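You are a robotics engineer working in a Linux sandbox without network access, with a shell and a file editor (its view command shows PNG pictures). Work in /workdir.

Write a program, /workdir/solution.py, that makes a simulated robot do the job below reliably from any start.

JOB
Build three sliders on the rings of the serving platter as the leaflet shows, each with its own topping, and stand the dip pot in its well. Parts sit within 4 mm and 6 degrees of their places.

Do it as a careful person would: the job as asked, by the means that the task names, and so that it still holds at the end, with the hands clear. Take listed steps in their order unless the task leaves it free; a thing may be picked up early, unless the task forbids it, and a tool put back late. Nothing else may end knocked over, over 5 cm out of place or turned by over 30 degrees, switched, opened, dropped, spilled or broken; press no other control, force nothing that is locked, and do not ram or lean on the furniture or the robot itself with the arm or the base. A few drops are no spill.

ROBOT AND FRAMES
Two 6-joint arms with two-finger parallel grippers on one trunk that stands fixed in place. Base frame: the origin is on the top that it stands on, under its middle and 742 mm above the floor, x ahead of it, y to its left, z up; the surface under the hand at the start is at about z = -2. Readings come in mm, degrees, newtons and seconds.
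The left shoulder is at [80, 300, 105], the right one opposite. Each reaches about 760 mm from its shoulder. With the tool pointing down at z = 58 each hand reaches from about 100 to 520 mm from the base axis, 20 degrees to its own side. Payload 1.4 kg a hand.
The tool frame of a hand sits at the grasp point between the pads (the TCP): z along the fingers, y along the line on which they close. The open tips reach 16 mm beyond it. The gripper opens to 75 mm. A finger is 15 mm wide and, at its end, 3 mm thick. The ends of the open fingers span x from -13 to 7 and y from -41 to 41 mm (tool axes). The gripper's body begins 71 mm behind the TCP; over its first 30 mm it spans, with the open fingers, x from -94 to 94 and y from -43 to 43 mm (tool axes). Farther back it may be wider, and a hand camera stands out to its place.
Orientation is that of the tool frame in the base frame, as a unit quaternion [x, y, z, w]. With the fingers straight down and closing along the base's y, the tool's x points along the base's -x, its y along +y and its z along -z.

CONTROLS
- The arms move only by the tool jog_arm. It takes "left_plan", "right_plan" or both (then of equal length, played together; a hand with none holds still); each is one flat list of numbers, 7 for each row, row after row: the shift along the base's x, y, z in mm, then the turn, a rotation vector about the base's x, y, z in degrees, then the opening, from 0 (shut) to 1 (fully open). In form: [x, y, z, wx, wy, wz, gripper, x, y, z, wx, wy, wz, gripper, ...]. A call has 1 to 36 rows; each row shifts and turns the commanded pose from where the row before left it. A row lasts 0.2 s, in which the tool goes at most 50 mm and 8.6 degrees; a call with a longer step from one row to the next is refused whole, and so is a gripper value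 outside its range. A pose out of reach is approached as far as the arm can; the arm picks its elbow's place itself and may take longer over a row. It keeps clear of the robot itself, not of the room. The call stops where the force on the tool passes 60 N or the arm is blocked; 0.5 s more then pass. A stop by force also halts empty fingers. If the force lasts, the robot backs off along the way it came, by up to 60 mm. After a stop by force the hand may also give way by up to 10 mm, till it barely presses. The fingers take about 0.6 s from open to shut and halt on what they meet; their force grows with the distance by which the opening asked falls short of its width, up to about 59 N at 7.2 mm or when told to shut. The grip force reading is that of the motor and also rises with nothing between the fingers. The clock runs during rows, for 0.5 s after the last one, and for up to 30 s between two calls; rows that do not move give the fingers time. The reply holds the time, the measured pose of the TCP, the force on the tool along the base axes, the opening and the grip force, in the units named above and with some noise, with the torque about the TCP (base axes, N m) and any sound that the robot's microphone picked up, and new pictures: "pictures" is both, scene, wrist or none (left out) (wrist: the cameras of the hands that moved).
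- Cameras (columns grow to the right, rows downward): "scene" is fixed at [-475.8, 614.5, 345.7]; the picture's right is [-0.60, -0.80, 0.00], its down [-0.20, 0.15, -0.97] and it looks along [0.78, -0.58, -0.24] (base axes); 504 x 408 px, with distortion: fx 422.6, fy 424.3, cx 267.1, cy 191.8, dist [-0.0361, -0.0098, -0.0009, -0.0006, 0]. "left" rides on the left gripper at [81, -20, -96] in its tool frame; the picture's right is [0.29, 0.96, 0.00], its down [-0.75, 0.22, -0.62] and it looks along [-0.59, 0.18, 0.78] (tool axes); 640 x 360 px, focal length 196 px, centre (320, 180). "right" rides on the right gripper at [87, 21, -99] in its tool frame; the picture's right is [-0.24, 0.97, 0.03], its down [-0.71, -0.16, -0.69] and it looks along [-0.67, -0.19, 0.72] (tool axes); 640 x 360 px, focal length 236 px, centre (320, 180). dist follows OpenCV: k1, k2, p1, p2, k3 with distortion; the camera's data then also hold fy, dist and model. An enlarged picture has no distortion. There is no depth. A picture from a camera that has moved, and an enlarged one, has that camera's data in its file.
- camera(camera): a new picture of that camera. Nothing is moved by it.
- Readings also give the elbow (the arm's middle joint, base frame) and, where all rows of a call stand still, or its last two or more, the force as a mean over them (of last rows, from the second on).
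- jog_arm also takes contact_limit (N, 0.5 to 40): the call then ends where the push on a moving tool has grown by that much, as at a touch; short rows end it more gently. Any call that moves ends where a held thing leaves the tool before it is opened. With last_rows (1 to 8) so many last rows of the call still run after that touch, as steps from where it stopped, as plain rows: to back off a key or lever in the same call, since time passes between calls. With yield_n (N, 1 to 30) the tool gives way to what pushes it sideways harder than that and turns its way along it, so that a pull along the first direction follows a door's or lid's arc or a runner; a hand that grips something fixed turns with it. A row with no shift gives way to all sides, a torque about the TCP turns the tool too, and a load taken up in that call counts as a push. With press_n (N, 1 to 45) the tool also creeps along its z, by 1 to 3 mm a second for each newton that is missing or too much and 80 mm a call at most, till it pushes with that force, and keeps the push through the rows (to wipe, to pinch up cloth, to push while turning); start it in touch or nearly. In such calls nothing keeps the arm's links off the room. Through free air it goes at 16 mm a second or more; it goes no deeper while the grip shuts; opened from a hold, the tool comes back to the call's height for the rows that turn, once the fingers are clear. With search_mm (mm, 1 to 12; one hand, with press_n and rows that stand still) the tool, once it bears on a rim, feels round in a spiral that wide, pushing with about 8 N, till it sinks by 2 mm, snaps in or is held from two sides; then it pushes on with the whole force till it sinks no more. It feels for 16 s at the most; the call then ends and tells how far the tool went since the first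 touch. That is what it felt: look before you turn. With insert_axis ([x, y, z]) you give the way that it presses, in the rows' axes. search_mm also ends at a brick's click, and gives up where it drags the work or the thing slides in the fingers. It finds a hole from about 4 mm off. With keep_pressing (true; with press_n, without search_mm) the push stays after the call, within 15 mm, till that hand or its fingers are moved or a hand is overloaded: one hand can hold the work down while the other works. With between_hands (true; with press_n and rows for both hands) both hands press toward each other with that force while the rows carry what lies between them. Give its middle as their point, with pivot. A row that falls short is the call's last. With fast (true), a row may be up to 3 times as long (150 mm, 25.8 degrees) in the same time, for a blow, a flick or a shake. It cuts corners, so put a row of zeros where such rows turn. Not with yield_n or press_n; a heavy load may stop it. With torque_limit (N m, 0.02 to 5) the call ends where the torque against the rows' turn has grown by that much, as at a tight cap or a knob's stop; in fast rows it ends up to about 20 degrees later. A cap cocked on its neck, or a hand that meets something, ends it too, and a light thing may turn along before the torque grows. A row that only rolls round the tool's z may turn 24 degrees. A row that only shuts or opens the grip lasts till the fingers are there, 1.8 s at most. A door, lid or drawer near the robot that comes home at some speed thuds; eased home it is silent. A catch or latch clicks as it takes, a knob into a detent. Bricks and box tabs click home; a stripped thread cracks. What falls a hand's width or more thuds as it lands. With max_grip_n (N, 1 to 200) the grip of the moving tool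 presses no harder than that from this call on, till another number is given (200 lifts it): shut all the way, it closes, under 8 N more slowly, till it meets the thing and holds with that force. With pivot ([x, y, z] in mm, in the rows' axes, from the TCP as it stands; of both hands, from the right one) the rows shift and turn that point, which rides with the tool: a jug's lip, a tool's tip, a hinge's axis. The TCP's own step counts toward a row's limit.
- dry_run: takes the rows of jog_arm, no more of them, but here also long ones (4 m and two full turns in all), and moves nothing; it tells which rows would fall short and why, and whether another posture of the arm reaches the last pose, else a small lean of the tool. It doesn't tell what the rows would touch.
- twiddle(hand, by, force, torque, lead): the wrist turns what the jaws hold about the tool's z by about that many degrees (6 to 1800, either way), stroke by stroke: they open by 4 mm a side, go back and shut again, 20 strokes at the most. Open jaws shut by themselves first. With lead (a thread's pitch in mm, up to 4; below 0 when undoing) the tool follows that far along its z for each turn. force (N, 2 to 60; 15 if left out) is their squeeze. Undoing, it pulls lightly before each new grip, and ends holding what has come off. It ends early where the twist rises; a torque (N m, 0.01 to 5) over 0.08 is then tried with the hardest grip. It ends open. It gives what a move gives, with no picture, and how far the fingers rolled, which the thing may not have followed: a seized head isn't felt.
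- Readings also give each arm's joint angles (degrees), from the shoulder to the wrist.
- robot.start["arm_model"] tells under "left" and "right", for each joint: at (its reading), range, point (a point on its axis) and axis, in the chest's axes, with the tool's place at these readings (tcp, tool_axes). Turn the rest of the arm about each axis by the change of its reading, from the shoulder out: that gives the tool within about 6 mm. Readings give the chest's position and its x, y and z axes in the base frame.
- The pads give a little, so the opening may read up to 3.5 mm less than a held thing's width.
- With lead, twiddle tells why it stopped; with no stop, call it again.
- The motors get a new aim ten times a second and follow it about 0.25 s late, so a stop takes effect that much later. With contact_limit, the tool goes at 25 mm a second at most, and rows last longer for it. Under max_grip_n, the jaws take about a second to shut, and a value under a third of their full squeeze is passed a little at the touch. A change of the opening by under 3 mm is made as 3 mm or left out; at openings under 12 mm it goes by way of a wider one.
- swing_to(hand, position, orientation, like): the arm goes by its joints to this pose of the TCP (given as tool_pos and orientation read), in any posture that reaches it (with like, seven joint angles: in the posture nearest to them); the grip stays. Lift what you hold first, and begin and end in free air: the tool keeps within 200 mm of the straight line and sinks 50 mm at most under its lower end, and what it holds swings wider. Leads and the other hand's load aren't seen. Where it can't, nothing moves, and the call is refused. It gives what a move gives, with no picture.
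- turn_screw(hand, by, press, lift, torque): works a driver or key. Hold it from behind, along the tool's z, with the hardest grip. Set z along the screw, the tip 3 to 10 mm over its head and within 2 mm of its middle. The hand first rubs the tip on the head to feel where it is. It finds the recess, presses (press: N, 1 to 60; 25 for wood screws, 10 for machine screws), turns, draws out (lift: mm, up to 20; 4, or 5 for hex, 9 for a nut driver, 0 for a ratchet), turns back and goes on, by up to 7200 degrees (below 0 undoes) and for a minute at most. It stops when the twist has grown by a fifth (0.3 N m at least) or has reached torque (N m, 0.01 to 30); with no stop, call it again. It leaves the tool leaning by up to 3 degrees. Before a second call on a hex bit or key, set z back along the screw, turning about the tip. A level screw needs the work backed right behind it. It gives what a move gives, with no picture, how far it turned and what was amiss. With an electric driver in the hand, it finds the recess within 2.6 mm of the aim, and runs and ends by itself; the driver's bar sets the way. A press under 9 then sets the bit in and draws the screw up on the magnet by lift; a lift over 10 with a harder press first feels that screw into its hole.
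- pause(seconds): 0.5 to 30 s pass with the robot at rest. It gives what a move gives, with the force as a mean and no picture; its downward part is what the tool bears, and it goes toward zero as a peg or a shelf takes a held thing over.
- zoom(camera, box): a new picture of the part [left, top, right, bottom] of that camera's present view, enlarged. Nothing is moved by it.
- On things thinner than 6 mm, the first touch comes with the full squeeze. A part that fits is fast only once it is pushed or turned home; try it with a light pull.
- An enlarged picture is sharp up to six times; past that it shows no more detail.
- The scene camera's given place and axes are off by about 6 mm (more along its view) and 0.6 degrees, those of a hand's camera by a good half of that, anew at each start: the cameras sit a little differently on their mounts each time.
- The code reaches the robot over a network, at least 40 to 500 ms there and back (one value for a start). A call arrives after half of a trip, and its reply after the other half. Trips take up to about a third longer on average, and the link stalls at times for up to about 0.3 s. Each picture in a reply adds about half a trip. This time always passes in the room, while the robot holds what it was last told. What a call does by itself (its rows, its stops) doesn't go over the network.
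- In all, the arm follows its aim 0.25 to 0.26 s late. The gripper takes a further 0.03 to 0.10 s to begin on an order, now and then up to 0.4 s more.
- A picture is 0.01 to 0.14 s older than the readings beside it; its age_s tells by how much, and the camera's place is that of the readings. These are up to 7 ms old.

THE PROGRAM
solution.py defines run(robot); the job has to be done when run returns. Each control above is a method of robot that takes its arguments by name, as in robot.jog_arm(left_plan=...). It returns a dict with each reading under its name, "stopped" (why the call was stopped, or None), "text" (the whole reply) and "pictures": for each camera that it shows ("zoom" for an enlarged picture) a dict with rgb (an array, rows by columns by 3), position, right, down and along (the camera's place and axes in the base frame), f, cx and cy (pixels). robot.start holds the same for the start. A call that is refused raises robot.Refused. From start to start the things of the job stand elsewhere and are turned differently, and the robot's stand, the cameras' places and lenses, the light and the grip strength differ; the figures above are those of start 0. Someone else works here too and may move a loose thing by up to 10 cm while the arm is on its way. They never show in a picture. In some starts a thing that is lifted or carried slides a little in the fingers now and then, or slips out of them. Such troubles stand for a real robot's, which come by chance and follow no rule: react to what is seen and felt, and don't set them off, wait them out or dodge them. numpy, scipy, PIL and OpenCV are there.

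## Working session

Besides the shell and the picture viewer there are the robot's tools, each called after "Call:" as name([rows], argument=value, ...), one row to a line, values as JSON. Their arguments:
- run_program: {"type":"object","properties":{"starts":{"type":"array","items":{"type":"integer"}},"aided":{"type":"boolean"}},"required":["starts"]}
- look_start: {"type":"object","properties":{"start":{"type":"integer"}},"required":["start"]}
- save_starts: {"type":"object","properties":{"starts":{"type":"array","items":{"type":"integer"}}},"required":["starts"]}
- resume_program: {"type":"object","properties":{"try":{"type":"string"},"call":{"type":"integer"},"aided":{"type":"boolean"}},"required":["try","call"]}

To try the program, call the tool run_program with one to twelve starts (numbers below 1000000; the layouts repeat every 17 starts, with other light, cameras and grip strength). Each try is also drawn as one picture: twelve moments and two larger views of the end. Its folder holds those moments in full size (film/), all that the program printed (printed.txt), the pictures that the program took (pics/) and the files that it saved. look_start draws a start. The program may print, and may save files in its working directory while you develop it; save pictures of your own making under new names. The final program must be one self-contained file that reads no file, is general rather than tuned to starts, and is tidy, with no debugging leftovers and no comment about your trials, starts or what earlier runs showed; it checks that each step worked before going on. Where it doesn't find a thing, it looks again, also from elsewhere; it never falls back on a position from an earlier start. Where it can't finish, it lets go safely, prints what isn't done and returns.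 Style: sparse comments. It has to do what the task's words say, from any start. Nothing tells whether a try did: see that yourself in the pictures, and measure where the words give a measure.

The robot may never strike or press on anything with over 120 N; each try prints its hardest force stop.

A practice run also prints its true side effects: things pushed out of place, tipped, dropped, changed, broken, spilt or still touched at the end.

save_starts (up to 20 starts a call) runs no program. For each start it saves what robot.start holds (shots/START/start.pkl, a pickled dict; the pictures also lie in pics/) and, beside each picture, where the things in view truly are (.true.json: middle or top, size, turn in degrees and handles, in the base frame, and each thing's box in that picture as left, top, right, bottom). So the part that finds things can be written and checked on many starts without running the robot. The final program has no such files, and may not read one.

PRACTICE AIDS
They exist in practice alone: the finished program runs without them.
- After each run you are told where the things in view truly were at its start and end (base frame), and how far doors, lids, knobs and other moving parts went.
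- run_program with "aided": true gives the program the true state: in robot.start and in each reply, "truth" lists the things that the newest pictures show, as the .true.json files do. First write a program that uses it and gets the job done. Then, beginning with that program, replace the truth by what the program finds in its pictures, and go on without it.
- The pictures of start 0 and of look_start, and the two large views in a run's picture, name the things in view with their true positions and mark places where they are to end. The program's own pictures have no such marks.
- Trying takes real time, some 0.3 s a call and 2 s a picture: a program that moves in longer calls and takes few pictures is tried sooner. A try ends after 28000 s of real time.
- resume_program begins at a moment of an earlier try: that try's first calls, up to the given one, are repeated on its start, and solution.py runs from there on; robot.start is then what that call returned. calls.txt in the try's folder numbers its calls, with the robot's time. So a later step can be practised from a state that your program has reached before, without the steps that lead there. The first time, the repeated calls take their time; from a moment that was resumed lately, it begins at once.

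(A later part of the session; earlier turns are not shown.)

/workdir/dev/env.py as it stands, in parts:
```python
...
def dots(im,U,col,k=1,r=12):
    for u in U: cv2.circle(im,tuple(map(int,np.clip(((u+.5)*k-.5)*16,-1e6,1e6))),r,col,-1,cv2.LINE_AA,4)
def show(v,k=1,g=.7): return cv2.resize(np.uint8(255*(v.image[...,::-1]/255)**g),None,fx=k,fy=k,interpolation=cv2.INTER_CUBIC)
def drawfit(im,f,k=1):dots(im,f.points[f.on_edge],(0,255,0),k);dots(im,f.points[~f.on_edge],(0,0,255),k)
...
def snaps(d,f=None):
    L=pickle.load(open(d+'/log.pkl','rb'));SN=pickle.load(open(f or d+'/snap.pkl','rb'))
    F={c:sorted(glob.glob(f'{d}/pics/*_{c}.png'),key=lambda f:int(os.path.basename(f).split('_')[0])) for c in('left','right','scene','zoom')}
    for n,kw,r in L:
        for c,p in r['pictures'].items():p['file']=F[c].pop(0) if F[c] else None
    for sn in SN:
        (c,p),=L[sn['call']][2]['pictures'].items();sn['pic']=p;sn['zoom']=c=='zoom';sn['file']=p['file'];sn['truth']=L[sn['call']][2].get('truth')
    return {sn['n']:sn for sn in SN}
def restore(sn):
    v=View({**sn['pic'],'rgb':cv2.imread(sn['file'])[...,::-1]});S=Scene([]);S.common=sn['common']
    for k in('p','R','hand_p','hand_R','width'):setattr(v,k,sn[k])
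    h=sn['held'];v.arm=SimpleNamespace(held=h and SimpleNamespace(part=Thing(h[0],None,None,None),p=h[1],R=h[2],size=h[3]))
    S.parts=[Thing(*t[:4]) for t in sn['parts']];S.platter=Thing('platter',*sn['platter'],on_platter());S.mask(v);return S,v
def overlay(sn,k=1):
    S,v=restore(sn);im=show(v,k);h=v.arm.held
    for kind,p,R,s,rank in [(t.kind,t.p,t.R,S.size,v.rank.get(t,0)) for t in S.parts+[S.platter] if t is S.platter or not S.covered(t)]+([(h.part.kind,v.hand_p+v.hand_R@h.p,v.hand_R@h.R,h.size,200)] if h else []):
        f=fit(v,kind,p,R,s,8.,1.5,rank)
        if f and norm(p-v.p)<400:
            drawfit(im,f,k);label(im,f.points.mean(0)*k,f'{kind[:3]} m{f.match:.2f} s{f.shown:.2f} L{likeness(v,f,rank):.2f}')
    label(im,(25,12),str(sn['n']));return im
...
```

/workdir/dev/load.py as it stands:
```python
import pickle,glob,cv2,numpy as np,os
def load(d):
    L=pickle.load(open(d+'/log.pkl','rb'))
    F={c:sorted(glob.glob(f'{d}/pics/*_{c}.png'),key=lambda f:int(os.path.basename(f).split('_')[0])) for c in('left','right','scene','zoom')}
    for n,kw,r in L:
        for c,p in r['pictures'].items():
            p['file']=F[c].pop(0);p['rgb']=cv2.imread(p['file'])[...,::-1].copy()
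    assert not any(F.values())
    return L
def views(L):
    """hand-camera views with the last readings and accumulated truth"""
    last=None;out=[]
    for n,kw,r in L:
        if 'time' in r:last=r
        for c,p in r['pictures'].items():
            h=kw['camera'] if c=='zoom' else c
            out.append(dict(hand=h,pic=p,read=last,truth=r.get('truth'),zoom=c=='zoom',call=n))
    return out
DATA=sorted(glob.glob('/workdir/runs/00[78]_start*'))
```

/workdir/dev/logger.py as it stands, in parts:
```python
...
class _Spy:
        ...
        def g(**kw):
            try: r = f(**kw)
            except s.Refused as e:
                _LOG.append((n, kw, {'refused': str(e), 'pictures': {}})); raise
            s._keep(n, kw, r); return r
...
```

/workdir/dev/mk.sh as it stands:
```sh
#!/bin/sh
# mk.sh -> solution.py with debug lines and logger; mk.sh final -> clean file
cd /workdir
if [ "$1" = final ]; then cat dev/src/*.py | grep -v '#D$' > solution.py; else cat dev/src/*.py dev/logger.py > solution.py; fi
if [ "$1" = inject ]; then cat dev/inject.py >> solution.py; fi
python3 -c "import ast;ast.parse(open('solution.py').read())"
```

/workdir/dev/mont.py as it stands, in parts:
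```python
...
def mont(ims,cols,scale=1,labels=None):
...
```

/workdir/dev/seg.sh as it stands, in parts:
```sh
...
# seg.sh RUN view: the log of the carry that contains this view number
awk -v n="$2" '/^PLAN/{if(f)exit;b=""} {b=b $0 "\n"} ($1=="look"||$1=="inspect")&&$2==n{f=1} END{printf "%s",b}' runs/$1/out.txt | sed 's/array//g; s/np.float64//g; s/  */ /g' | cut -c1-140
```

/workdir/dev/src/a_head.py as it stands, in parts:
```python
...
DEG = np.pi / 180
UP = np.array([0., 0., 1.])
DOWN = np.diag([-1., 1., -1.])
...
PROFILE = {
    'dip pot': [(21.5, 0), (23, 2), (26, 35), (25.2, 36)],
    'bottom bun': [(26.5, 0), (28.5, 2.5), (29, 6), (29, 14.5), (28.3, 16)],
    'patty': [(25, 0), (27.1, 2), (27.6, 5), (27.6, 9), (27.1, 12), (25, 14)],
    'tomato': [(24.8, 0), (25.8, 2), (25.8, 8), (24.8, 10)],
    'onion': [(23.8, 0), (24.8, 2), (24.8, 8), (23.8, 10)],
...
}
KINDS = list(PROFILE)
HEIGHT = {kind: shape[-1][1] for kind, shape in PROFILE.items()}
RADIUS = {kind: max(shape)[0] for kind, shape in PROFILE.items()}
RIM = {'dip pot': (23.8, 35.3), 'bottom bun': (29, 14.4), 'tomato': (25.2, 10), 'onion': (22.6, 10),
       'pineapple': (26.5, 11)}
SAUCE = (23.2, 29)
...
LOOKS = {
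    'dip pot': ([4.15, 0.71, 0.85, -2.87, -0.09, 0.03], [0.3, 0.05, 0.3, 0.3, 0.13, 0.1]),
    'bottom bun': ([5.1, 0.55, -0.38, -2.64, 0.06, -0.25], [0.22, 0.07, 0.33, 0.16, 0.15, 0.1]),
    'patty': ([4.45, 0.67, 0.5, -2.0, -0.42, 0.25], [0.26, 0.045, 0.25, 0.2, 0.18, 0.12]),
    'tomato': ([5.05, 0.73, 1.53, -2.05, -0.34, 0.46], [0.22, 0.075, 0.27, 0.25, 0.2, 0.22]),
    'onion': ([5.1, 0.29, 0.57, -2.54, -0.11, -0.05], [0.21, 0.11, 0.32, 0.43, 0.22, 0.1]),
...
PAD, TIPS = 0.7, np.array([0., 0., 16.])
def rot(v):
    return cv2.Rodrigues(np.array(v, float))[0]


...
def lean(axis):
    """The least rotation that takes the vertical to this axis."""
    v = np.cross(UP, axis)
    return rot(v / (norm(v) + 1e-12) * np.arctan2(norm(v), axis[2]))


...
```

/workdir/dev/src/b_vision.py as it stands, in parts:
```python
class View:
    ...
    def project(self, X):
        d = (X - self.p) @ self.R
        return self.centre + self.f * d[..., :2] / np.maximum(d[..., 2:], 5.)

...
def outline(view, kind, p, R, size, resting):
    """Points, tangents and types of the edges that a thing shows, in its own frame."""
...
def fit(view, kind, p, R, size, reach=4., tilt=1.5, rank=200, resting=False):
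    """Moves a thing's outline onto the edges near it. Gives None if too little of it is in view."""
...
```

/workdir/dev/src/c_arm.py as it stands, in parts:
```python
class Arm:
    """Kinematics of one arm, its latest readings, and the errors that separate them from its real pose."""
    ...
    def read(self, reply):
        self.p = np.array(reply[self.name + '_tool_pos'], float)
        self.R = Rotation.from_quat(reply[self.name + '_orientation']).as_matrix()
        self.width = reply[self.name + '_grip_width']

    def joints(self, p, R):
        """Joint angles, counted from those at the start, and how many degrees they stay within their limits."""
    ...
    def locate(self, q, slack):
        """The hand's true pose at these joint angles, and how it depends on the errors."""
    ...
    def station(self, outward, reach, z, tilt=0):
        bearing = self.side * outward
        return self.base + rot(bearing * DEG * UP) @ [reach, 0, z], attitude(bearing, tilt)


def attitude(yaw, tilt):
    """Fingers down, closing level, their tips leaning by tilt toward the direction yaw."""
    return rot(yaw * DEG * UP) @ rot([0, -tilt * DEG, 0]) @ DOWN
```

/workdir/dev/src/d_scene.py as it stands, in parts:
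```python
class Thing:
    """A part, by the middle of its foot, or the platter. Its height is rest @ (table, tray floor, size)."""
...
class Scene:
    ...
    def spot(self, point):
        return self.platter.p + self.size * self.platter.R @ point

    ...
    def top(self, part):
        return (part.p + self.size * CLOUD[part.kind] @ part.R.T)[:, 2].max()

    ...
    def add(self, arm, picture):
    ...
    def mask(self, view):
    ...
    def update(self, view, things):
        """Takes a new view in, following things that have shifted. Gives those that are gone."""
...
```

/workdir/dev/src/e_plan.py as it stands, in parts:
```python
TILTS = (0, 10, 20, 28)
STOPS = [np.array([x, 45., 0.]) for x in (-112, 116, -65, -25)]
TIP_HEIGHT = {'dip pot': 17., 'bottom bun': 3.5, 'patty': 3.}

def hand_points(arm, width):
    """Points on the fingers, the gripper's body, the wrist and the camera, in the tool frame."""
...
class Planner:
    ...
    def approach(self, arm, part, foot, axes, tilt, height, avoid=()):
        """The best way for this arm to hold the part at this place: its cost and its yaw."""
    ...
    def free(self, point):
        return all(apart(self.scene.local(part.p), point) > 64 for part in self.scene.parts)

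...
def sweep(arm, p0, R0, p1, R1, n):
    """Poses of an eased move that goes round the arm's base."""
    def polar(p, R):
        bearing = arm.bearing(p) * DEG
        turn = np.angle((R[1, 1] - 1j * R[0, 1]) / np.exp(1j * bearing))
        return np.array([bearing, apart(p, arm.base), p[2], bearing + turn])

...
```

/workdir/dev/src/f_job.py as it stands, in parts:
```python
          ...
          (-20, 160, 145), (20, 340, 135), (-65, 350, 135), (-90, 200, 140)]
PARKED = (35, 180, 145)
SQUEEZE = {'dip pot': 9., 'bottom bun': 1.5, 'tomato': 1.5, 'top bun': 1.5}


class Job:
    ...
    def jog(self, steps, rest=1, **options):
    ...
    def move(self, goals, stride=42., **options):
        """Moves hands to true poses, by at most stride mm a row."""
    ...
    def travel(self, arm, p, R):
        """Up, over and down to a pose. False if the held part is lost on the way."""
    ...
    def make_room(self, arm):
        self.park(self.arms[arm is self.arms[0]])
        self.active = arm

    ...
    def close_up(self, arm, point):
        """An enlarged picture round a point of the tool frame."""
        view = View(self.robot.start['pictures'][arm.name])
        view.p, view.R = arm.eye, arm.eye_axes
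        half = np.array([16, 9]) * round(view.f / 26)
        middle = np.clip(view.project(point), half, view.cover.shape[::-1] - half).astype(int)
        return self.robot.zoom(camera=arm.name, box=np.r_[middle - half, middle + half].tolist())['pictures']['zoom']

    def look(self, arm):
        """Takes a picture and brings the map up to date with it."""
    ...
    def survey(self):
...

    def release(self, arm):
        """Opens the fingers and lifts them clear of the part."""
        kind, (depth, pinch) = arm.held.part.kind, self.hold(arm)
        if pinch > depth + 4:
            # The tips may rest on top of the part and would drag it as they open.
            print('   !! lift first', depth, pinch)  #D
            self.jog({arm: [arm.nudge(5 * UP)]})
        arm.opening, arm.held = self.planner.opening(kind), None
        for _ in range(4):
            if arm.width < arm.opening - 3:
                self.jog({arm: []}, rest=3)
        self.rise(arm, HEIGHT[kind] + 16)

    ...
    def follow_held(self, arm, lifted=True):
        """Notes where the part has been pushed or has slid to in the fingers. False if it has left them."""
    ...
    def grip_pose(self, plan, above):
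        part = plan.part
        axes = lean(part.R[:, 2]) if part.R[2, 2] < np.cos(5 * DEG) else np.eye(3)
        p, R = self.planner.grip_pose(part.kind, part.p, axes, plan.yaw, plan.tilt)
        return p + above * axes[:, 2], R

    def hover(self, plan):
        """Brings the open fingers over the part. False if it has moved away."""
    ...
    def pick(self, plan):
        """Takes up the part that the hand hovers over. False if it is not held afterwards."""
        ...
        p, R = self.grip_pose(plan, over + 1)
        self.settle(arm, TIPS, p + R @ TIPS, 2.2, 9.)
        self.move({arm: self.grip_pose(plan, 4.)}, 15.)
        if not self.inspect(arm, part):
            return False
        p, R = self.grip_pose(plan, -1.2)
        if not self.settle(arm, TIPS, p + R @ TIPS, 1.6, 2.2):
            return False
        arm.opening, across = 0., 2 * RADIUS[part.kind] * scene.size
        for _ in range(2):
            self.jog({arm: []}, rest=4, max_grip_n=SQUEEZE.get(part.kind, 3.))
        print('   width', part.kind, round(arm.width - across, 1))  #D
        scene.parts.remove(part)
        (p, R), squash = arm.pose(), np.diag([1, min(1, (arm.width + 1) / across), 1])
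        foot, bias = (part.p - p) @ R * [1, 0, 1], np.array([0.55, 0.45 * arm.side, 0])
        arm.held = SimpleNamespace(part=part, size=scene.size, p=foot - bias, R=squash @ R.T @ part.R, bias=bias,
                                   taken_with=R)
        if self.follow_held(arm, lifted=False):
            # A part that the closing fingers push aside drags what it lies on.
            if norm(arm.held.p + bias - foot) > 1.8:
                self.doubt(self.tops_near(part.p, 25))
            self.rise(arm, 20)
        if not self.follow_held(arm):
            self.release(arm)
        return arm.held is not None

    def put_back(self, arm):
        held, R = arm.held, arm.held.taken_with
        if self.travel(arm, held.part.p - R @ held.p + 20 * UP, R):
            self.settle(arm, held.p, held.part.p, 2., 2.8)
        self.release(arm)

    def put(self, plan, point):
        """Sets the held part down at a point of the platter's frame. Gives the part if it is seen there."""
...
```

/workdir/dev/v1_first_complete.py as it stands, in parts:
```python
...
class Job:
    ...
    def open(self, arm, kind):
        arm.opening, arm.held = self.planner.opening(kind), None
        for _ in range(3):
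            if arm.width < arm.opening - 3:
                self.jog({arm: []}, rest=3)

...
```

View /workdir/dev/m1.png

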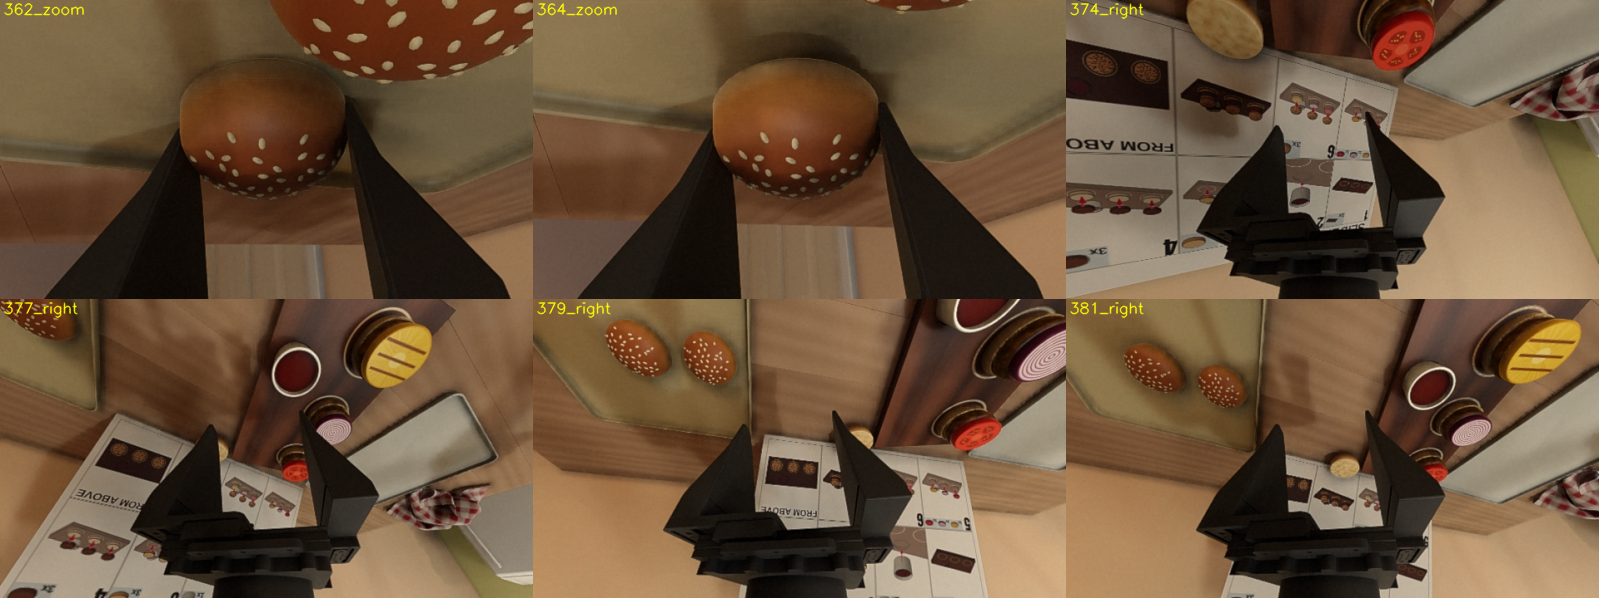

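```bash
cd /workdir && export OMP_NUM_THREADS=1 OPENBLAS_NUM_THREADS=1 && cp -r dev/src dev/src_bak9 && cat > dev/t63.py <<'E'
from env import *
st=pickle.load(open('shots/0/start.pkl','rb'))
A=[Arm(n,st) for n in('left','right')];a=A[0]
print(a.limits/DEG,a.points,a.axes,a.tcp,a.wrist,a.base)
def pose(arm,M,roll,tilt,gap):
    # part axis points at this arm
    axes=rot([0,roll*DEG,0])@rot([-arm.side*90*DEG,0,0])
    R=axes@attitude(0,tilt)
    return M+gap*axes[:,2]-R@TIPS,R
for M in([260,0,220],[300,0,220],[340,0,220]):
  M=np.array(M,float)
  for arm in A[:1]:
    for tilt in(0,28):
      out=[]
      for roll in range(-135,181,45):
        p,R=pose(arm,M,roll,tilt,0);q,m=arm.joints(p,R);p2,R2=pose(arm,M,roll,tilt,70)
        e=norm(arm.locate(q,np.zeros(6))[0]-p)
        path=min(arm.joints(*x)[1] for x in sweep(arm,*arm.station(0,250,140),p2,R2,30))
        out.append(f'{roll}:{m:.0f}/{arm.joints(p2,R2)[1]:.0f}/{path:.0f}'+('!' if e>1 else ''))
      print(M,arm.name,tilt,*out)
print(a.joints(*pose(a,np.array([300.,0,220]),0,0,0))[0]/DEG)
E
python3 dev/t63.py
```

```text
[[-148.24  172.76]
 [-112.86   93.14]
 [ -70.61  102.39]
 [-170.17    5.83]
 [ -87.49   88.51]
 [-118.65  117.35]] [[ 60.1 300.   64. ]
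 [ 80.1 299.9 104.9]
 [191.1 299.4 344.5]
 [441.8 298.4 372.1]
 [481.8 298.2 298.4]
 [442.5 298.1 262.8]] [[ 0.    0.   -1.  ]
 [ 0.    1.    0.  ]
 [ 0.    1.    0.  ]
 [ 0.    1.    0.  ]
 [ 1.   -0.    0.01]
 [-0.01  0.01  1.  ]] [399.3 296.6 131.6] [442.28 298.41 298.15] [ 60.1 300.    0. ]
[260.   0. 220.] left 0 -135:23/14/9 -90:28/11/9 -45:25/10/9 0:24/9/6 45:-17/-17/-17 90:-62/-62/-62 135:-17/-17/-54 180:16/11/-37
[260.   0. 220.] left 28 -135:-63/-84/-97 -90:-42/-68/-68 -45:-5/-15/-15 0:15/11/9 45:-1/11/-5 90:-24/1/-15 135:-39/-1/-29 180:-48/-46/-46
[300.   0. 220.] left 0 -135:27/11/9 -90:24/9/9 -45:21/8/8 0:21/8/6 45:-17/-17/-17 90:-62/-62/-62 135:-17/-17/-56 180:21/12/-38
[300.   0. 220.] left 28 -135:-67/-86/-106 -90:-43/-66/-66 -45:-8/-19/-19 0:21/16/9 45:2/13/-6 90:-18/5/-17 135:-29/-5/-33 180:-52/-50/-50
[340.   0. 220.] left 0 -135:23/9/9 -90:21/8/8 -45:19/7/7 0:18/6/5 45:-17/-17/-20 90:-62/-62/-62 135:-17/-17/-41 180:25/9/-46
[340.   0. 220.] left 28 -135:-68/-90/-105 -90:-42/-63/-63 -45:-8/-20/-20 0:28/23/9 45:4/15/-8 90:-14/8/-19 135:-21/-10/-38 180:-57/-55/-58
[  22.28  -22.74   65.18 -132.07  -66.97   89.34]
```

```bash
cd /workdir && python3 - <<'E'
import sys;sys.path.insert(0,'/workdir/dev');from ed import sub
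sub('a','''KINDS = list(PROFILE)
''','''KINDS = list(PROFILE)
# A part that has fallen and lies upside down counts as a kind of its own.
OVERTURNED = {'overturned ' + kind: kind for kind in KINDS}
PROFILE |= {name: [(r, PROFILE[kind][-1][1] - z) for r, z in PROFILE[kind][::-1]] for name, kind in OVERTURNED.items()}
''')
sub('e',"""np.angle((R[1, 1] - 1j * R[0, 1]) / np.exp(1j * bearing))""","""np.angle((R[1, 1] - R[0, 0] - 1j * (R[0, 1] + R[1, 0])) / np.exp(1j * bearing))""")
sub('e',"""TIP_HEIGHT = {'dip pot': 17., 'bottom bun': 3.5, 'patty': 3.}""","""TIP_HEIGHT = {'dip pot': 17., 'bottom bun': 3.5, 'patty': 3., 'overturned dip pot': 4., 'overturned top bun': 14.}""")
sub('f','''PARKED = (35, 180, 145)
SQUEEZE = {'dip pot': 9., 'bottom bun': 1.5, 'tomato': 1.5, 'top bun': 1.5}
''','''PARKED, READY = (35, 180, 145), (0, 250, 140)
MEETING = np.array([290., 0., 220.])
SQUEEZE = {'dip pot': 9., 'bottom bun': 1.5, 'tomato': 1.5, 'top bun': 1.5}
''')
sub('f','''        arm.opening, across = 0., 2 * RADIUS[part.kind] * scene.size
        for _ in range(2):
            self.jog({arm: []}, rest=4, max_grip_n=SQUEEZE.get(part.kind, 3.))
        print('   width', part.kind, round(arm.width - across, 1))  #D
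        scene.parts.remove(part)
        (p, R), squash = arm.pose(), np.diag([1, min(1, (arm.width + 1) / across), 1])
        foot, bias = (part.p - p) @ R * [1, 0, 1], np.array([0.55, 0.45 * arm.side, 0])
        arm.held = SimpleNamespace(part=part, size=scene.size, p=foot - bias, R=squash @ R.T @ part.R, bias=bias,
                                   taken_with=R)
        if self.follow_held(arm, lifted=False):
            # A part that the closing fingers push aside drags what it lies on.
            if norm(arm.held.p + bias - foot) > 1.8:
''','''        self.grasp(arm, part)
        scene.parts.remove(part)
        foot = arm.held.p
        if self.follow_held(arm, lifted=False):
            # A part that the closing fingers push aside drags what it lies on.
            if norm(arm.held.p - foot) > 1.8:
''')
sub('f','''    def release(self, arm):
''','''    def grasp(self, arm, part):
        arm.opening, across = 0., 2 * RADIUS[part.kind] * self.scene.size
        for _ in range(2):
            self.jog({arm: []}, rest=4, max_grip_n=SQUEEZE.get(OVERTURNED.get(part.kind, part.kind), 3.))
        print('   width', part.kind, round(arm.width - across, 1))  #D
        (p, R), squash = arm.pose(), np.diag([1, min(1, (arm.width + 1) / across), 1])
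        foot, bias = (part.p - p) @ R * [1, 0, 1], np.array([0.55, 0.45 * arm.side, 0])
        arm.held = SimpleNamespace(part=part, size=self.scene.size, p=foot - bias, R=squash @ R.T @ part.R, bias=bias,
                                   taken_with=R)

    def release(self, arm):
''')
sub('f','''    def put_back(self, arm):
''','''    def hand_over(self, plan):
        """Passes an overturned part to the other hand, which takes it by its top."""
        scene, giver, taker, held = self.scene, plan.arm, plan.then.arm, plan.arm.held
        kind, level = OVERTURNED[plan.part.kind], rot([-giver.side * 90 * DEG, 0, 0])
        facing = level @ DOWN @ rot(giver.side * 90 * DEG * UP)
        taker.opening = 75.
        for arm in (giver, taker):
            self.travel(arm, *arm.station(*READY))
        R = level @ attitude(0, plan.tilt)
        self.move({giver: (MEETING - R @ held.p, R)}, 28.)
        p, R = giver.pose()
        print('   giver', p + R @ held.p, R @ held.R[:, 2], giver.width)  #D
        part = Thing(kind, p + R @ (held.p + HEIGHT[kind] * scene.size * held.R[:, 2]), R @ held.R @ DOWN, None)
        for gap in HEIGHT[kind] + 30, HEIGHT[kind] + 8, 6, 0, 0:
            axes = facing @ lean(part.R[:, 2] @ facing)
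            goal = self.planner.grip_pose(kind, part.p + gap * axes[:, 2], axes, 0, 0)
            self.move({taker: goal}, 15.)
            p, R = taker.pose()
            view = scene.add(taker, self.close_up(taker, (part.p + HEIGHT[kind] / 2 * axes[:, 2] - p) @ R))
            scene.parts.append(part); scene.update(view, []); scene.parts.pop()  #D
            found = fit(view, kind, part.p, part.R, scene.size, 18., 6.)
            print('   offered', len(scene.views), (p - goal[0]) @ R, found and (round(found.match, 2), round(found.shown, 2), (found.p - part.p) @ R, (found.p - p) @ R, found.R[:, 2] @ R / DEG))  #D
            if found and found.match > 0.55:
                part.p, part.R = found.p, found.R
        part.R = lean(part.R[:, 2])
        self.grasp(taker, part)
        giver.opening, giver.held = 75., None
        self.jog({giver: []}, rest=5)
        p, R = giver.pose()
        self.move({giver: (p + 55 * level[:, 2], R)}, 15.)
        for arm in (giver, taker):
            self.move({arm: arm.station(*READY)}, 28.)
        self.make_room(taker)
        plan.then.part = part
        return self.follow_held(taker)

    def put_back(self, arm):
''')
E
cp dev/inject.py dev/inject_drag.py
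cat > dev/inject.py <<'E'

# ---- development: overturn parts on purpose (INJECT) ----
for _k in KINDS: LOOKS.setdefault('overturned ' + _k, LOOKS[_k])
def _flip(self, part, stop=None):
    scene, kind = self.scene, part.kind
    giver = self.arms[int(part.p[1] < scene.platter.p[1])]; taker = self.arms[giver is self.arms[0]]
    for tilt in TILTS:
        cost, yaw = self.planner.approach(giver, part, part.p, np.eye(3), tilt, 60)
        if cost < 15: break
    c, _, t2, stop = min((self.planner.approach(taker, part, scene.spot(s), np.eye(3), t, 60)[0] + t / 10, i, t, s) for i, s in enumerate(STOPS) if self.planner.free(s) for t in TILTS[:1])
    plan = SimpleNamespace(part=part, arm=giver, tilt=tilt, yaw=yaw, stop=None, then=SimpleNamespace(arm=taker, tilt=0))
    print('PLAN flip', kind, tilt, c, stop)
    if not (self.hover(plan) and self.pick(plan)): return
    OVERTURNED[kind] = 'overturned ' + kind
    try: ok = self.hand_over(plan)
    finally: del OVERTURNED[kind]
    print('   handed', ok)
    if ok: self.put(plan.then, stop)
    elif taker.held: self.release(taker)
def _build(self):
    self.survey()
    for kind in ['top bun', 'dip pot', 'bottom bun']:
        _flip(self, [p for p in self.scene.parts if p.kind == kind][0])
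    for arm in self.arms:
        self.make_room(arm)
        for st in ((-45, 160, 145), (-50, 280, 140)):
            self.travel(arm, *arm.station(*st)); self.look(arm)
Job.build = _build
E
cat > dev/t63.py <<'E'
from env import *
st=pickle.load(open('shots/0/start.pkl','rb'))
A=[Arm(n,st) for n in('left','right')]
for g,t in(A,A[::-1]):
    level=rot([-g.side*90*DEG,0,0]);facing=level@DOWN@rot(g.side*90*DEG*UP)
    for arm,R,gap in[(g,level@attitude(0,x),0) for x in(0,10,28)]+[(g,level@attitude(0,0),55)]+[(t,facing@DOWN,x) for x in(-25,0,30)]:
        p=MEETING-R@TIPS+gap*arm.side*np.array([0,1,0]);P=sweep(arm,*arm.station(*READY),p,R,30)
        X=np.vstack([a+hand_points(arm,75)@b.T for a,b in P])
        print(arm.name,arm.joints(p,R)[0]/DEG,round(arm.joints(p,R)[1]),round(min(arm.joints(*x)[1] for x in P)),X.min(0),X.max(0))
E
python3 dev/t63.py; sh dev/mk.sh inject
```

```text
left [  23.02  -24.71   67.2  -132.12  -66.23   89.34] 21 6 [174.02  -0.   124.  ] [463.11 361.2  316.89]
left [  24.8   -31.87   73.81 -131.57  -54.45   89.34] 28 7 [153.24  -0.75 124.  ] [457.83 361.2  316.89]
left [  32.63  -44.79   82.94 -127.78  -28.62   89.35] 19 8 [126.65  -2.02 124.  ] [452.56 361.2  316.89]
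left [  12.66  -28.52   70.85 -131.97  -76.59   89.34] 11 6 [174.02  55.   124.  ] [451.26 361.2  316.89]
right [  31.6   -21.82   77.59 -145.35  -57.71  179.3 ] -62 -62 [ 186.  -361.2   95. ] [520.22  25.   357.57]
right [  26.88  -24.4    80.3  -145.48  -62.42  179.3 ] -62 -62 [ 186.  -361.2   95. ] [515.02   0.   357.57]
right [  20.65  -27.1    82.93 -145.4   -68.65  179.3 ] -62 -62 [ 186.  -361.2   95. ] [509.09 -30.   357.57]
right [  23.02  -24.69   66.85 -131.75  -66.28   89.31] 21 6 [ 165.9 -361.2  124. ] [463.11   0.   316.89]
right [  24.8   -31.86   73.46 -131.18  -54.5    89.31] 28 7 [ 145.53 -361.2   124.  ] [457.83   0.75 316.89]
right [  32.64  -44.79   82.59 -127.39  -28.67   89.31] 19 8 [ 120.26 -361.2   124.  ] [452.56   2.02 316.89]
right [  12.67  -28.5    70.51 -131.6   -76.64   89.31] 11 6 [ 165.9 -361.2  124. ] [451.26 -55.   316.89]
left [  31.59  -21.86   77.94 -145.71  -57.66  179.34] -62 -62 [194.12 -25.    95.  ] [520.22 361.2  351.02]
left [  26.88  -24.44   80.64 -145.84  -62.38  179.34] -62 -62 [194.12  -0.    95.  ] [515.02 361.2  351.02]
left [  20.65  -27.14   83.27 -145.77  -68.61  179.34] -62 -62 [194.12  30.    95.  ] [509.09 361.2  351.02]
```

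```bash
cd /workdir && export OMP_NUM_THREADS=1 && sed -i 's/rot(giver.side \* 90 \* DEG \* UP)/rot(taker.side * 90 * DEG * UP)/' dev/src/f_job.py && sed -i 's/rot(g.side\*90\*DEG\*UP)/rot(t.side*90*DEG*UP)/' dev/t63.py && python3 dev/t63.py | sed -n '5,7p;12,14p'; sh dev/mk.sh inject
```

```text
right [  31.61  -36.94   66.03 -118.68  -57.7    -0.69] 30 9 [ 180.22 -361.2    95.9 ] [435.1   25.   377.31]
right [  26.89  -40.     68.27 -117.86  -62.41   -0.69] 25 9 [ 176.08 -361.2    95.9 ] [435.1    0.   377.31]
right [  20.66  -43.15   70.4  -116.83  -68.64   -0.69] 19 9 [ 171.3 -361.2   95.9] [435.1  -30.   377.31]
left [  31.59  -36.94   66.36 -119.06  -57.66   -0.65] 30 9 [187.49 -25.   104.02] [435.1  361.2  377.31]
left [  26.87  -40.     68.6  -118.24  -62.37   -0.65] 25 9 [183.3   -0.   104.02] [435.1  361.2  377.31]
left [  20.64  -43.15   70.73 -117.22  -68.6    -0.65] 19 9 [177.92  30.   104.02] [435.1  361.2  377.31]
```

Call:
run_program(starts=[357,363], aided=true)

```text
start 357: the program ran to its end; ended at 319 s after 156 calls; force stops 0; side effects: none; picture: runs/039_start357/film.png
truly, at the start (base frame, mm): serving platter middle [270.0, 80.0, 6.0], turned -17.0 degrees; bottom bun middle [213.0, 454.0, 9.0], turned -145.0 degrees; fried patty middle [320.0, 460.0, 8.0], turned -84.0 degrees; tomato slice middle [270.0, -280.0, 6.0], turned 22.0 degrees; sesame top bun middle [423.0, 320.0, 14.0], turned 149.0 degrees; bottom bun middle [204.0, 366.0, 9.0], turned 16.0 degrees; fried patty middle [328.0, 382.0, 8.0], turned -34.0 degrees; onion slice middle [308.0, -369.0, 6.0], turned -29.0 degrees; sesame top bun middle [375.0, -274.0, 14.0], turned -150.0 degrees; bottom bun middle [253.0, 291.0, 9.0], turned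 72.0 degrees; fried patty middle [336.0, 304.0, 8.0], turned 16.0 degrees; pineapple slice middle [278.0, -215.0, 6.0], turned 21.0 degrees; sesame top bun middle [390.0, -349.0, 14.0], turned -59.0 degrees; dip pot middle [386.0, -179.0, 18.0], turned -52.0 degrees; cream tray middle [376.0, -276.0, 3.0], turned -79.0 degrees; white tray middle [314.0, 381.0, 3.0], turned -84.0 degrees
truly, at the end (base frame, mm): serving platter middle [270.0, 80.0, 6.0], turned -17.0 degrees; bottom bun middle [213.0, 454.0, 9.0], turned -145.0 degrees; fried patty middle [320.0, 460.0, 8.0], turned -84.0 degrees; tomato slice middle [270.0, -280.0, 6.0], turned 22.0 degrees; sesame top bun middle [423.0, 320.0, 14.0], turned 149.0 degrees; bottom bun middle [97.0, 11.0, 5.0], turned 94.0 degrees; fried patty middle [328.0, 382.0, 8.0], turned -34.0 degrees; onion slice middle [308.0, -369.0, 6.0], turned -29.0 degrees; sesame top bun middle [291.0, 305.0, 15.0], turned -61.0 degrees; bottom bun middle [226.0, 282.0, 9.0], turned 56.0 degrees; fried patty middle [337.0, 304.0, 8.0], turned 16.0 degrees; pineapple slice middle [278.0, -215.0, 6.0], turned 21.0 degrees; sesame top bun middle [390.0, -349.0, 14.0], turned -59.0 degrees; dip pot middle [224.0, 137.0, 31.0], turned 98.0 degrees; white tray middle [314.0, 381.0, 3.0], turned -84.0 degrees; cream tray middle [376.0, -276.0, 3.0], turned -79.0 degrees
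The platter is complete.

start 363: the program ran to its end; ended at 257 s after 168 calls; force stops 0; side effects: none; picture: runs/039_start363/film.png
truly, at the start (base frame, mm): serving platter middle [242.0, 42.0, 5.0], turned -8.0 degrees; bottom bun middle [249.0, 431.0, 8.0], turned 130.0 degrees; fried patty middle [361.0, 443.0, 7.0], turned -88.0 degrees; tomato slice middle [284.0, 350.0, 5.0], turned -59.0 degrees; sesame top bun middle [448.0, 296.0, 14.0], turned 179.0 degrees; bottom bun middle [307.0, -324.0, 8.0], turned 99.0 degrees; fried patty middle [365.0, 361.0, 7.0], turned -38.0 degrees; onion slice middle [307.0, -398.0, 5.0], turned -47.0 degrees; sesame top bun middle [410.0, -330.0, 14.0], turned -55.0 degrees; bottom bun middle [255.0, 278.0, 8.0], turned -147.0 degrees; fried patty middle [368.0, 278.0, 7.0], turned 12.0 degrees; pineapple slice middle [328.0, -235.0, 6.0], turned 3.0 degrees; sesame top bun middle [402.0, -419.0, 14.0], turned 159.0 degrees; dip pot middle [422.0, -256.0, 18.0], turned 32.0 degrees; cream tray middle [405.0, -328.0, 2.0], turned -97.0 degrees; white tray middle [350.0, 360.0, 2.0], turned -88.0 degrees
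truly, at the end (base frame, mm): serving platter middle [242.0, 42.0, 5.0], turned -8.0 degrees; bottom bun middle [249.0, 431.0, 8.0], turned 130.0 degrees; fried patty middle [361.0, 443.0, 7.0], turned -88.0 degrees; tomato slice middle [284.0, 350.0, 5.0], turned -59.0 degrees; sesame top bun middle [448.0, 296.0, 14.0], turned 179.0 degrees; bottom bun middle [221.0, 99.0, 22.0], turned -63.0 degrees; fried patty middle [365.0, 361.0, 7.0], turned -38.0 degrees; onion slice middle [307.0, -398.0, 5.0], turned -47.0 degrees; sesame top bun middle [343.0, 326.0, 23.0], turned 154.0 degrees; bottom bun middle [226.0, 265.0, 8.0], turned -132.0 degrees; fried patty middle [368.0, 278.0, 7.0], turned 12.0 degrees; pineapple slice middle [328.0, -235.0, 6.0], turned 3.0 degrees; sesame top bun middle [402.0, -419.0, 14.0], turned 159.0 degrees; dip pot middle [138.0, 103.0, 32.0], turned 60.0 degrees; white tray middle [350.0, 360.0, 2.0], turned -88.0 degrees; cream tray middle [405.0, -328.0, 2.0], turned -97.0 degrees
The platter is complete.
```

```bash
cd /workdir && for d in runs/039*; do grep -E "PLAN|giver|offered|width|!!|handed|Error|not seen" $d/out.txt | sed 's/np.float64//g; s/array//g' | tr -d '()' | tr -s ' ' | cut -c1-150; done; cat > dev/t64.py <<'E'
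from env import *
import re
ims=[];lab=[]
for d in sys.argv[2:]:
    SN=snaps(d);N=[int(x) for x in re.findall(r'offered (\d+)',open(d+'/out.txt').read())]
    for n in eval('N'+sys.argv[1]):
        sn=SN[n];S,v=restore(sn);t=S.parts.pop();S.mask(v);im=show(v)
        f=fit(v,t.kind,t.p,t.R,S.size,18.,6.)
        if f:drawfit(im,f)
        P=outline(v,t.kind,t.p,t.R,S.size,False)[0];dots(im,v.project(t.p+S.size*P@t.R.T),(255,0,0))
        ims.append(im);lab.append(f'{d[-3:]} {n}')
cv2.imwrite('dev/m1.png',mont(ims,5,.5,lab))
E
python3 dev/t64.py '[:]' runs/039_start357
```

```text
PLAN flip top bun 0 0.0 [-65. 45. 0.]
 width top bun -4.4
 giver [287.7 -0.5 221. ] [ 0. -1. 0.] 49.1
 offered 17 [ 0.7 2.2 -3.7] 0.92, 1.0, [ 1.1, -1.8, 3.8], [-2.3, -5.1, 95.5], [ -0.4, 2.4, -57.2]
 offered 18 [ 0.8 -5.4 0.1] 0.92, 1.0, [-0.1, 1.4, 0.5], [-2.6, 7.7, 66.5], [ -0.6, -1.7, -57.3]
 offered 19 [-2.7 0.3 0.9] 0.9, 1.0, [-0.2, -0.3, 0.9], [ 0.7, -0.6, 36. ], [ 0.4, -0. , -57.3]
 offered 20 [1.2 0.5 0.1] 0.89, 1.0, [-0.4, -0.1, 0.2], [-3.8, -0.6, 30.1], [ 0.8, -0.1, -57.3]
 offered 21 [-0.4 0.9 -0.5] 0.89, 1.0, [-0.1, 0.9, -0.7], [-1.8, -0.2, 29.8], [ 0.5, -0. , -57.3]
 width overturned top bun -2.0
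 handed False
 !! lift first -2.5476437039646065 7.536904601378886
PLAN flip dip pot 0 0.0 [-65. 45. 0.]
 width dip pot -1.4
 giver [287.7 0.8 222.1] [ 0. -1. -0.] 46.8
 offered 29 [ 1.1 1.4 -0.2] 0.88, 1.0, [-1.7, -1.6, 3.9], [-5.1, -4.3, 90.2], [ -1.5, 2.1, -57.2]
 offered 30 [-2. -3. -0.4] 0.86, 1.0, [-0.2, 0.1, 0.9], [ 0.4, 4.4, 65.4], [ -0.8, -1.3, -57.3]
 offered 31 [ 0.1 -1. 0.3] 0.85, 1.0, [-0.4, -0. , 0.1], [-2.5, 0.8, 25.9], [ 1.2, 0.5, -57.3]
 offered 32 [ 0.3 0.5 -0.3] 0.89, 1.0, [ 0.2, -0.3, -0.3], [-2.2, -0.7, 20. ], [ 0.3, 0. , -57.3]
 offered 33 [ 0.4 0.7 -0.2] 0.89, 1.0, [-0.2, 0.7, -0.4], [-2.5, -0.1, 19.8], [ 0.4, 0. , -57.3]
 width overturned dip pot -1.4
 !! None ['right hand out of reach, approached as far as the arm can', "row 3 row 3: the arm can't take that pose from this posture; short by 7.0 mm a
 held part not seen 46.8
 handed True
PLAN flip bottom bun 0 inf [116. 45. 0.]
 width bottom bun -4.6
 giver [288.8 -0.3 222. ] [-0. 1. -0.] 49.1
 offered 47 [-0.2 -0.1 -0.5] 0.89, 1.0, [ 0.9, -0.5, 6.6], [-1.3, 0.7, 71.5], [ -1.9, -0.1, -57.3]
 offered 48 [-0.6 2.3 0.3] 0.89, 1.0, [-0.4, -0.6, 0. ], [-1.3, -3.5, 42.2], [ 0.8, 0.4, -57.3]
 offered 49 [ 4.5 1.1 -1. ] 0.89, 1.0, [-0.9, 0.3, 1. ], [-7.7, -0.9, 26.4], [ 1.4, -0.2, -57.3]
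 offered 50 [-0.5 0.6 0.3] 0.86, 1.0, [ 0.7, 0. , -0.8], [-0.8, -0.4, 17.3], [ -0.5, -0.9, -57.3]
 offered 51 [-2. -1.9 0.8] 0.88, 1.0, [-0.1, -1.2, -1.2], [ 0.1, 0.9, 16.4], [ -0.4, -0.9, -57.3]
 width overturned bottom bun -0.7
 handed True
PLAN flip top bun 0 0.0 [-112. 45. 0.]
 width top bun -10.5
 giver [286.7 -0.7 218.8] [ 0. -1. 0.] 46.9
 offered 17 [ 0.4 2.5 -0.6] 0.89, 1.0, [ 1.2, -2.4, -2.2], [-2. , -5.6, 86.4], [ 2.5, 2.2, -57.2]
 offered 18 [ 0.5 -2.7 0.6] 0.9, 1.0, [0.8, 0.5, 0.9], [-1.9, 3.8, 66.3], [ -1.7, -1.2, -57.3]
 offered 19 [-2.7 -0.8 0.6] 0.9, 1.0, [-0.3, 0.1, 1.1], [ 0.9, 1. , 36.6], [ -0.3, -0.4, -57.3]
 offered 20 [ 0.5 0.7 -0.2] 0.86, 1.0, [-0.4, 0.2, 0. ], [-3. , -0.5, 30.3], [ 0.7, -0.1, -57.3]
 offered 21 [ 2. 0.3 -0.3] 0.86, 1.0, [-0. , 0. , 0.3], [-4.2, -0.3, 30.6], [ 0.7, 0.1, -57.3]
 width overturned top bun -2.9
 handed False
 !! lift first -1.4913497837651022 8.210211995770962
PLAN flip dip pot 0 0.0 [-112. 45. 0.]
 width dip pot -1.1
 giver [286. -1.1 220. ] [ 0. -1. 0.] 50.4
 offered 29 [1.3 2.7 0.8] 0.89, 1.0, [ 1.1, -2.3, 0.4], [-1.8, -6.3, 85.5], [ -1.2, 1.9, -57.3]
 offered 30 [-2.2 -3.2 0.4] 0.86, 1.0, [0.1, 0.9, 0.5], [ 0.9, 5.4, 64.1], [ -0.2, -1.3, -57.3]
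 offered 31 [ 3.6 -0.9 -1. ] 0.85, 1.0, [-0.6, -0.6, 0.4], [-6.6, 0.3, 27.4], [ 1.3, 0.4, -57.3]
 offered 32 [0.1 0.4 0.2] 0.85, 1.0, [ 0.1, -0. , 0.1], [-2.1, -0.5, 20. ], [ -0.2, 0.4, -57.3]
 offered 33 [-1. 1.8 0.4] 0.85, 1.0, [ 0.3, 0.5, -0.6], [-0.5, -1.4, 19. ], [ -0.5, 0.2, -57.3]
 width overturned dip pot -2.5
 !! None ['right hand out of reach, approached as far as the arm can', "row 3 row 3: the arm can't take that pose from this posture; short by 7.0 mm a
 handed True
PLAN flip bottom bun 0 0.0 [-25. 45. 0.]
 width bottom bun -8.3
 giver [287. -0.3 219.4] [-0. -1. 0.] 49.2
 offered 47 [ 0.6 3.1 -0. ] 0.85, 1.0, [ 1.7, -2.1, -0.2], [-0.8, -5.6, 64.4], [ 3. , 1. , -57.2]
 offered 48 [ 1.6 -1.9 -0.1] 0.89, 1.0, [-0. , 1.1, 0.2], [-3.9, 3.7, 42.8], [ -1.2, -1.1, -57.3]
 offered 49 [-3.4 -1.9 0.4] 0.89, 1.0, [-0.1, -0.1, 1.8], [ 1.6, 2. , 25.9], [ 0.9, -0.3, -57.3]
 offered 50 [ 2.9 0.6 -0.6] 0.88, 1.0, [-0.5, -0.3, -0. ], [-5.7, -1.1, 19. ], [ -0.4, 0.3, -57.3]
 offered 51 [-1. 1.2 0.8] 0.88, 1.0, [ 0.3, -0.2, -0.4], [-0.6, -1.4, 17.2], [ -0.6, 0.1, -57.3]
 width overturned bottom bun -3.0
 handed True
 !! lift first 8.160180191227099 15.22309555780577
```

View /workdir/dev/m1.png

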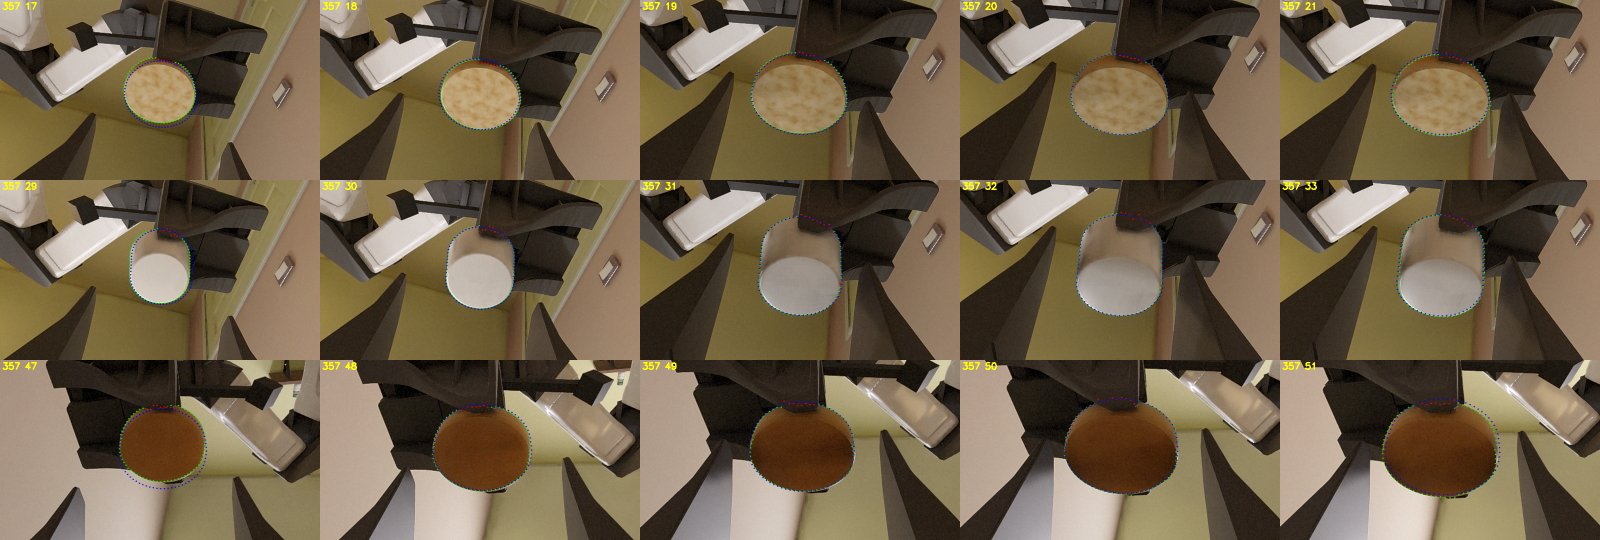

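```bash
cd /workdir && grep -A3 "width overturned top" runs/039*/out.txt | cut -c1-170; cat > dev/t65.py <<'E'
from env import *
for k in KINDS:LOOKS.setdefault('overturned '+k,LOOKS[k])
ims=[];lab=[]
for d,N in eval(sys.argv[1]):
    SN=snaps('runs/'+d)
    for n in N:
        n=n if n>0 else sorted(SN)[n]
        ims.append(overlay(SN[n]));lab.append('')
cv2.imwrite('dev/m1.png',mont(ims,4,.62,lab))
E
python3 dev/t65.py "[('039_start357',[22,34,39,-3,-2,-1]),('039_start363',[22,52,-6,-5,-3,-1])]"
```

```text
runs/039_start357/out.txt:   width overturned top bun -2.0
runs/039_start357/out.txt-      travel [ 207.3 -403.3  145. ] [ 3.  -1.2  0.3] 74.9
runs/039_start357/out.txt-   held [-3.4 -0.5 29.5] raw [ 4.1  1.  10.1] along 14.9 [0. 0. 0.] 46.0
runs/039_start357/out.txt-   slid
--
runs/039_start363/out.txt:   width overturned top bun -2.9
runs/039_start363/out.txt-      travel [ 207.4 -403.2  145. ] [ 3.6  0.1 -0.6] 75.0
runs/039_start363/out.txt-   held [-3.7 -0.5 30.4] raw [ 4.7 -3.5  8.8] along 15.1 [11.1 -3.   0.1] 49.2
runs/039_start363/out.txt-   slid
```

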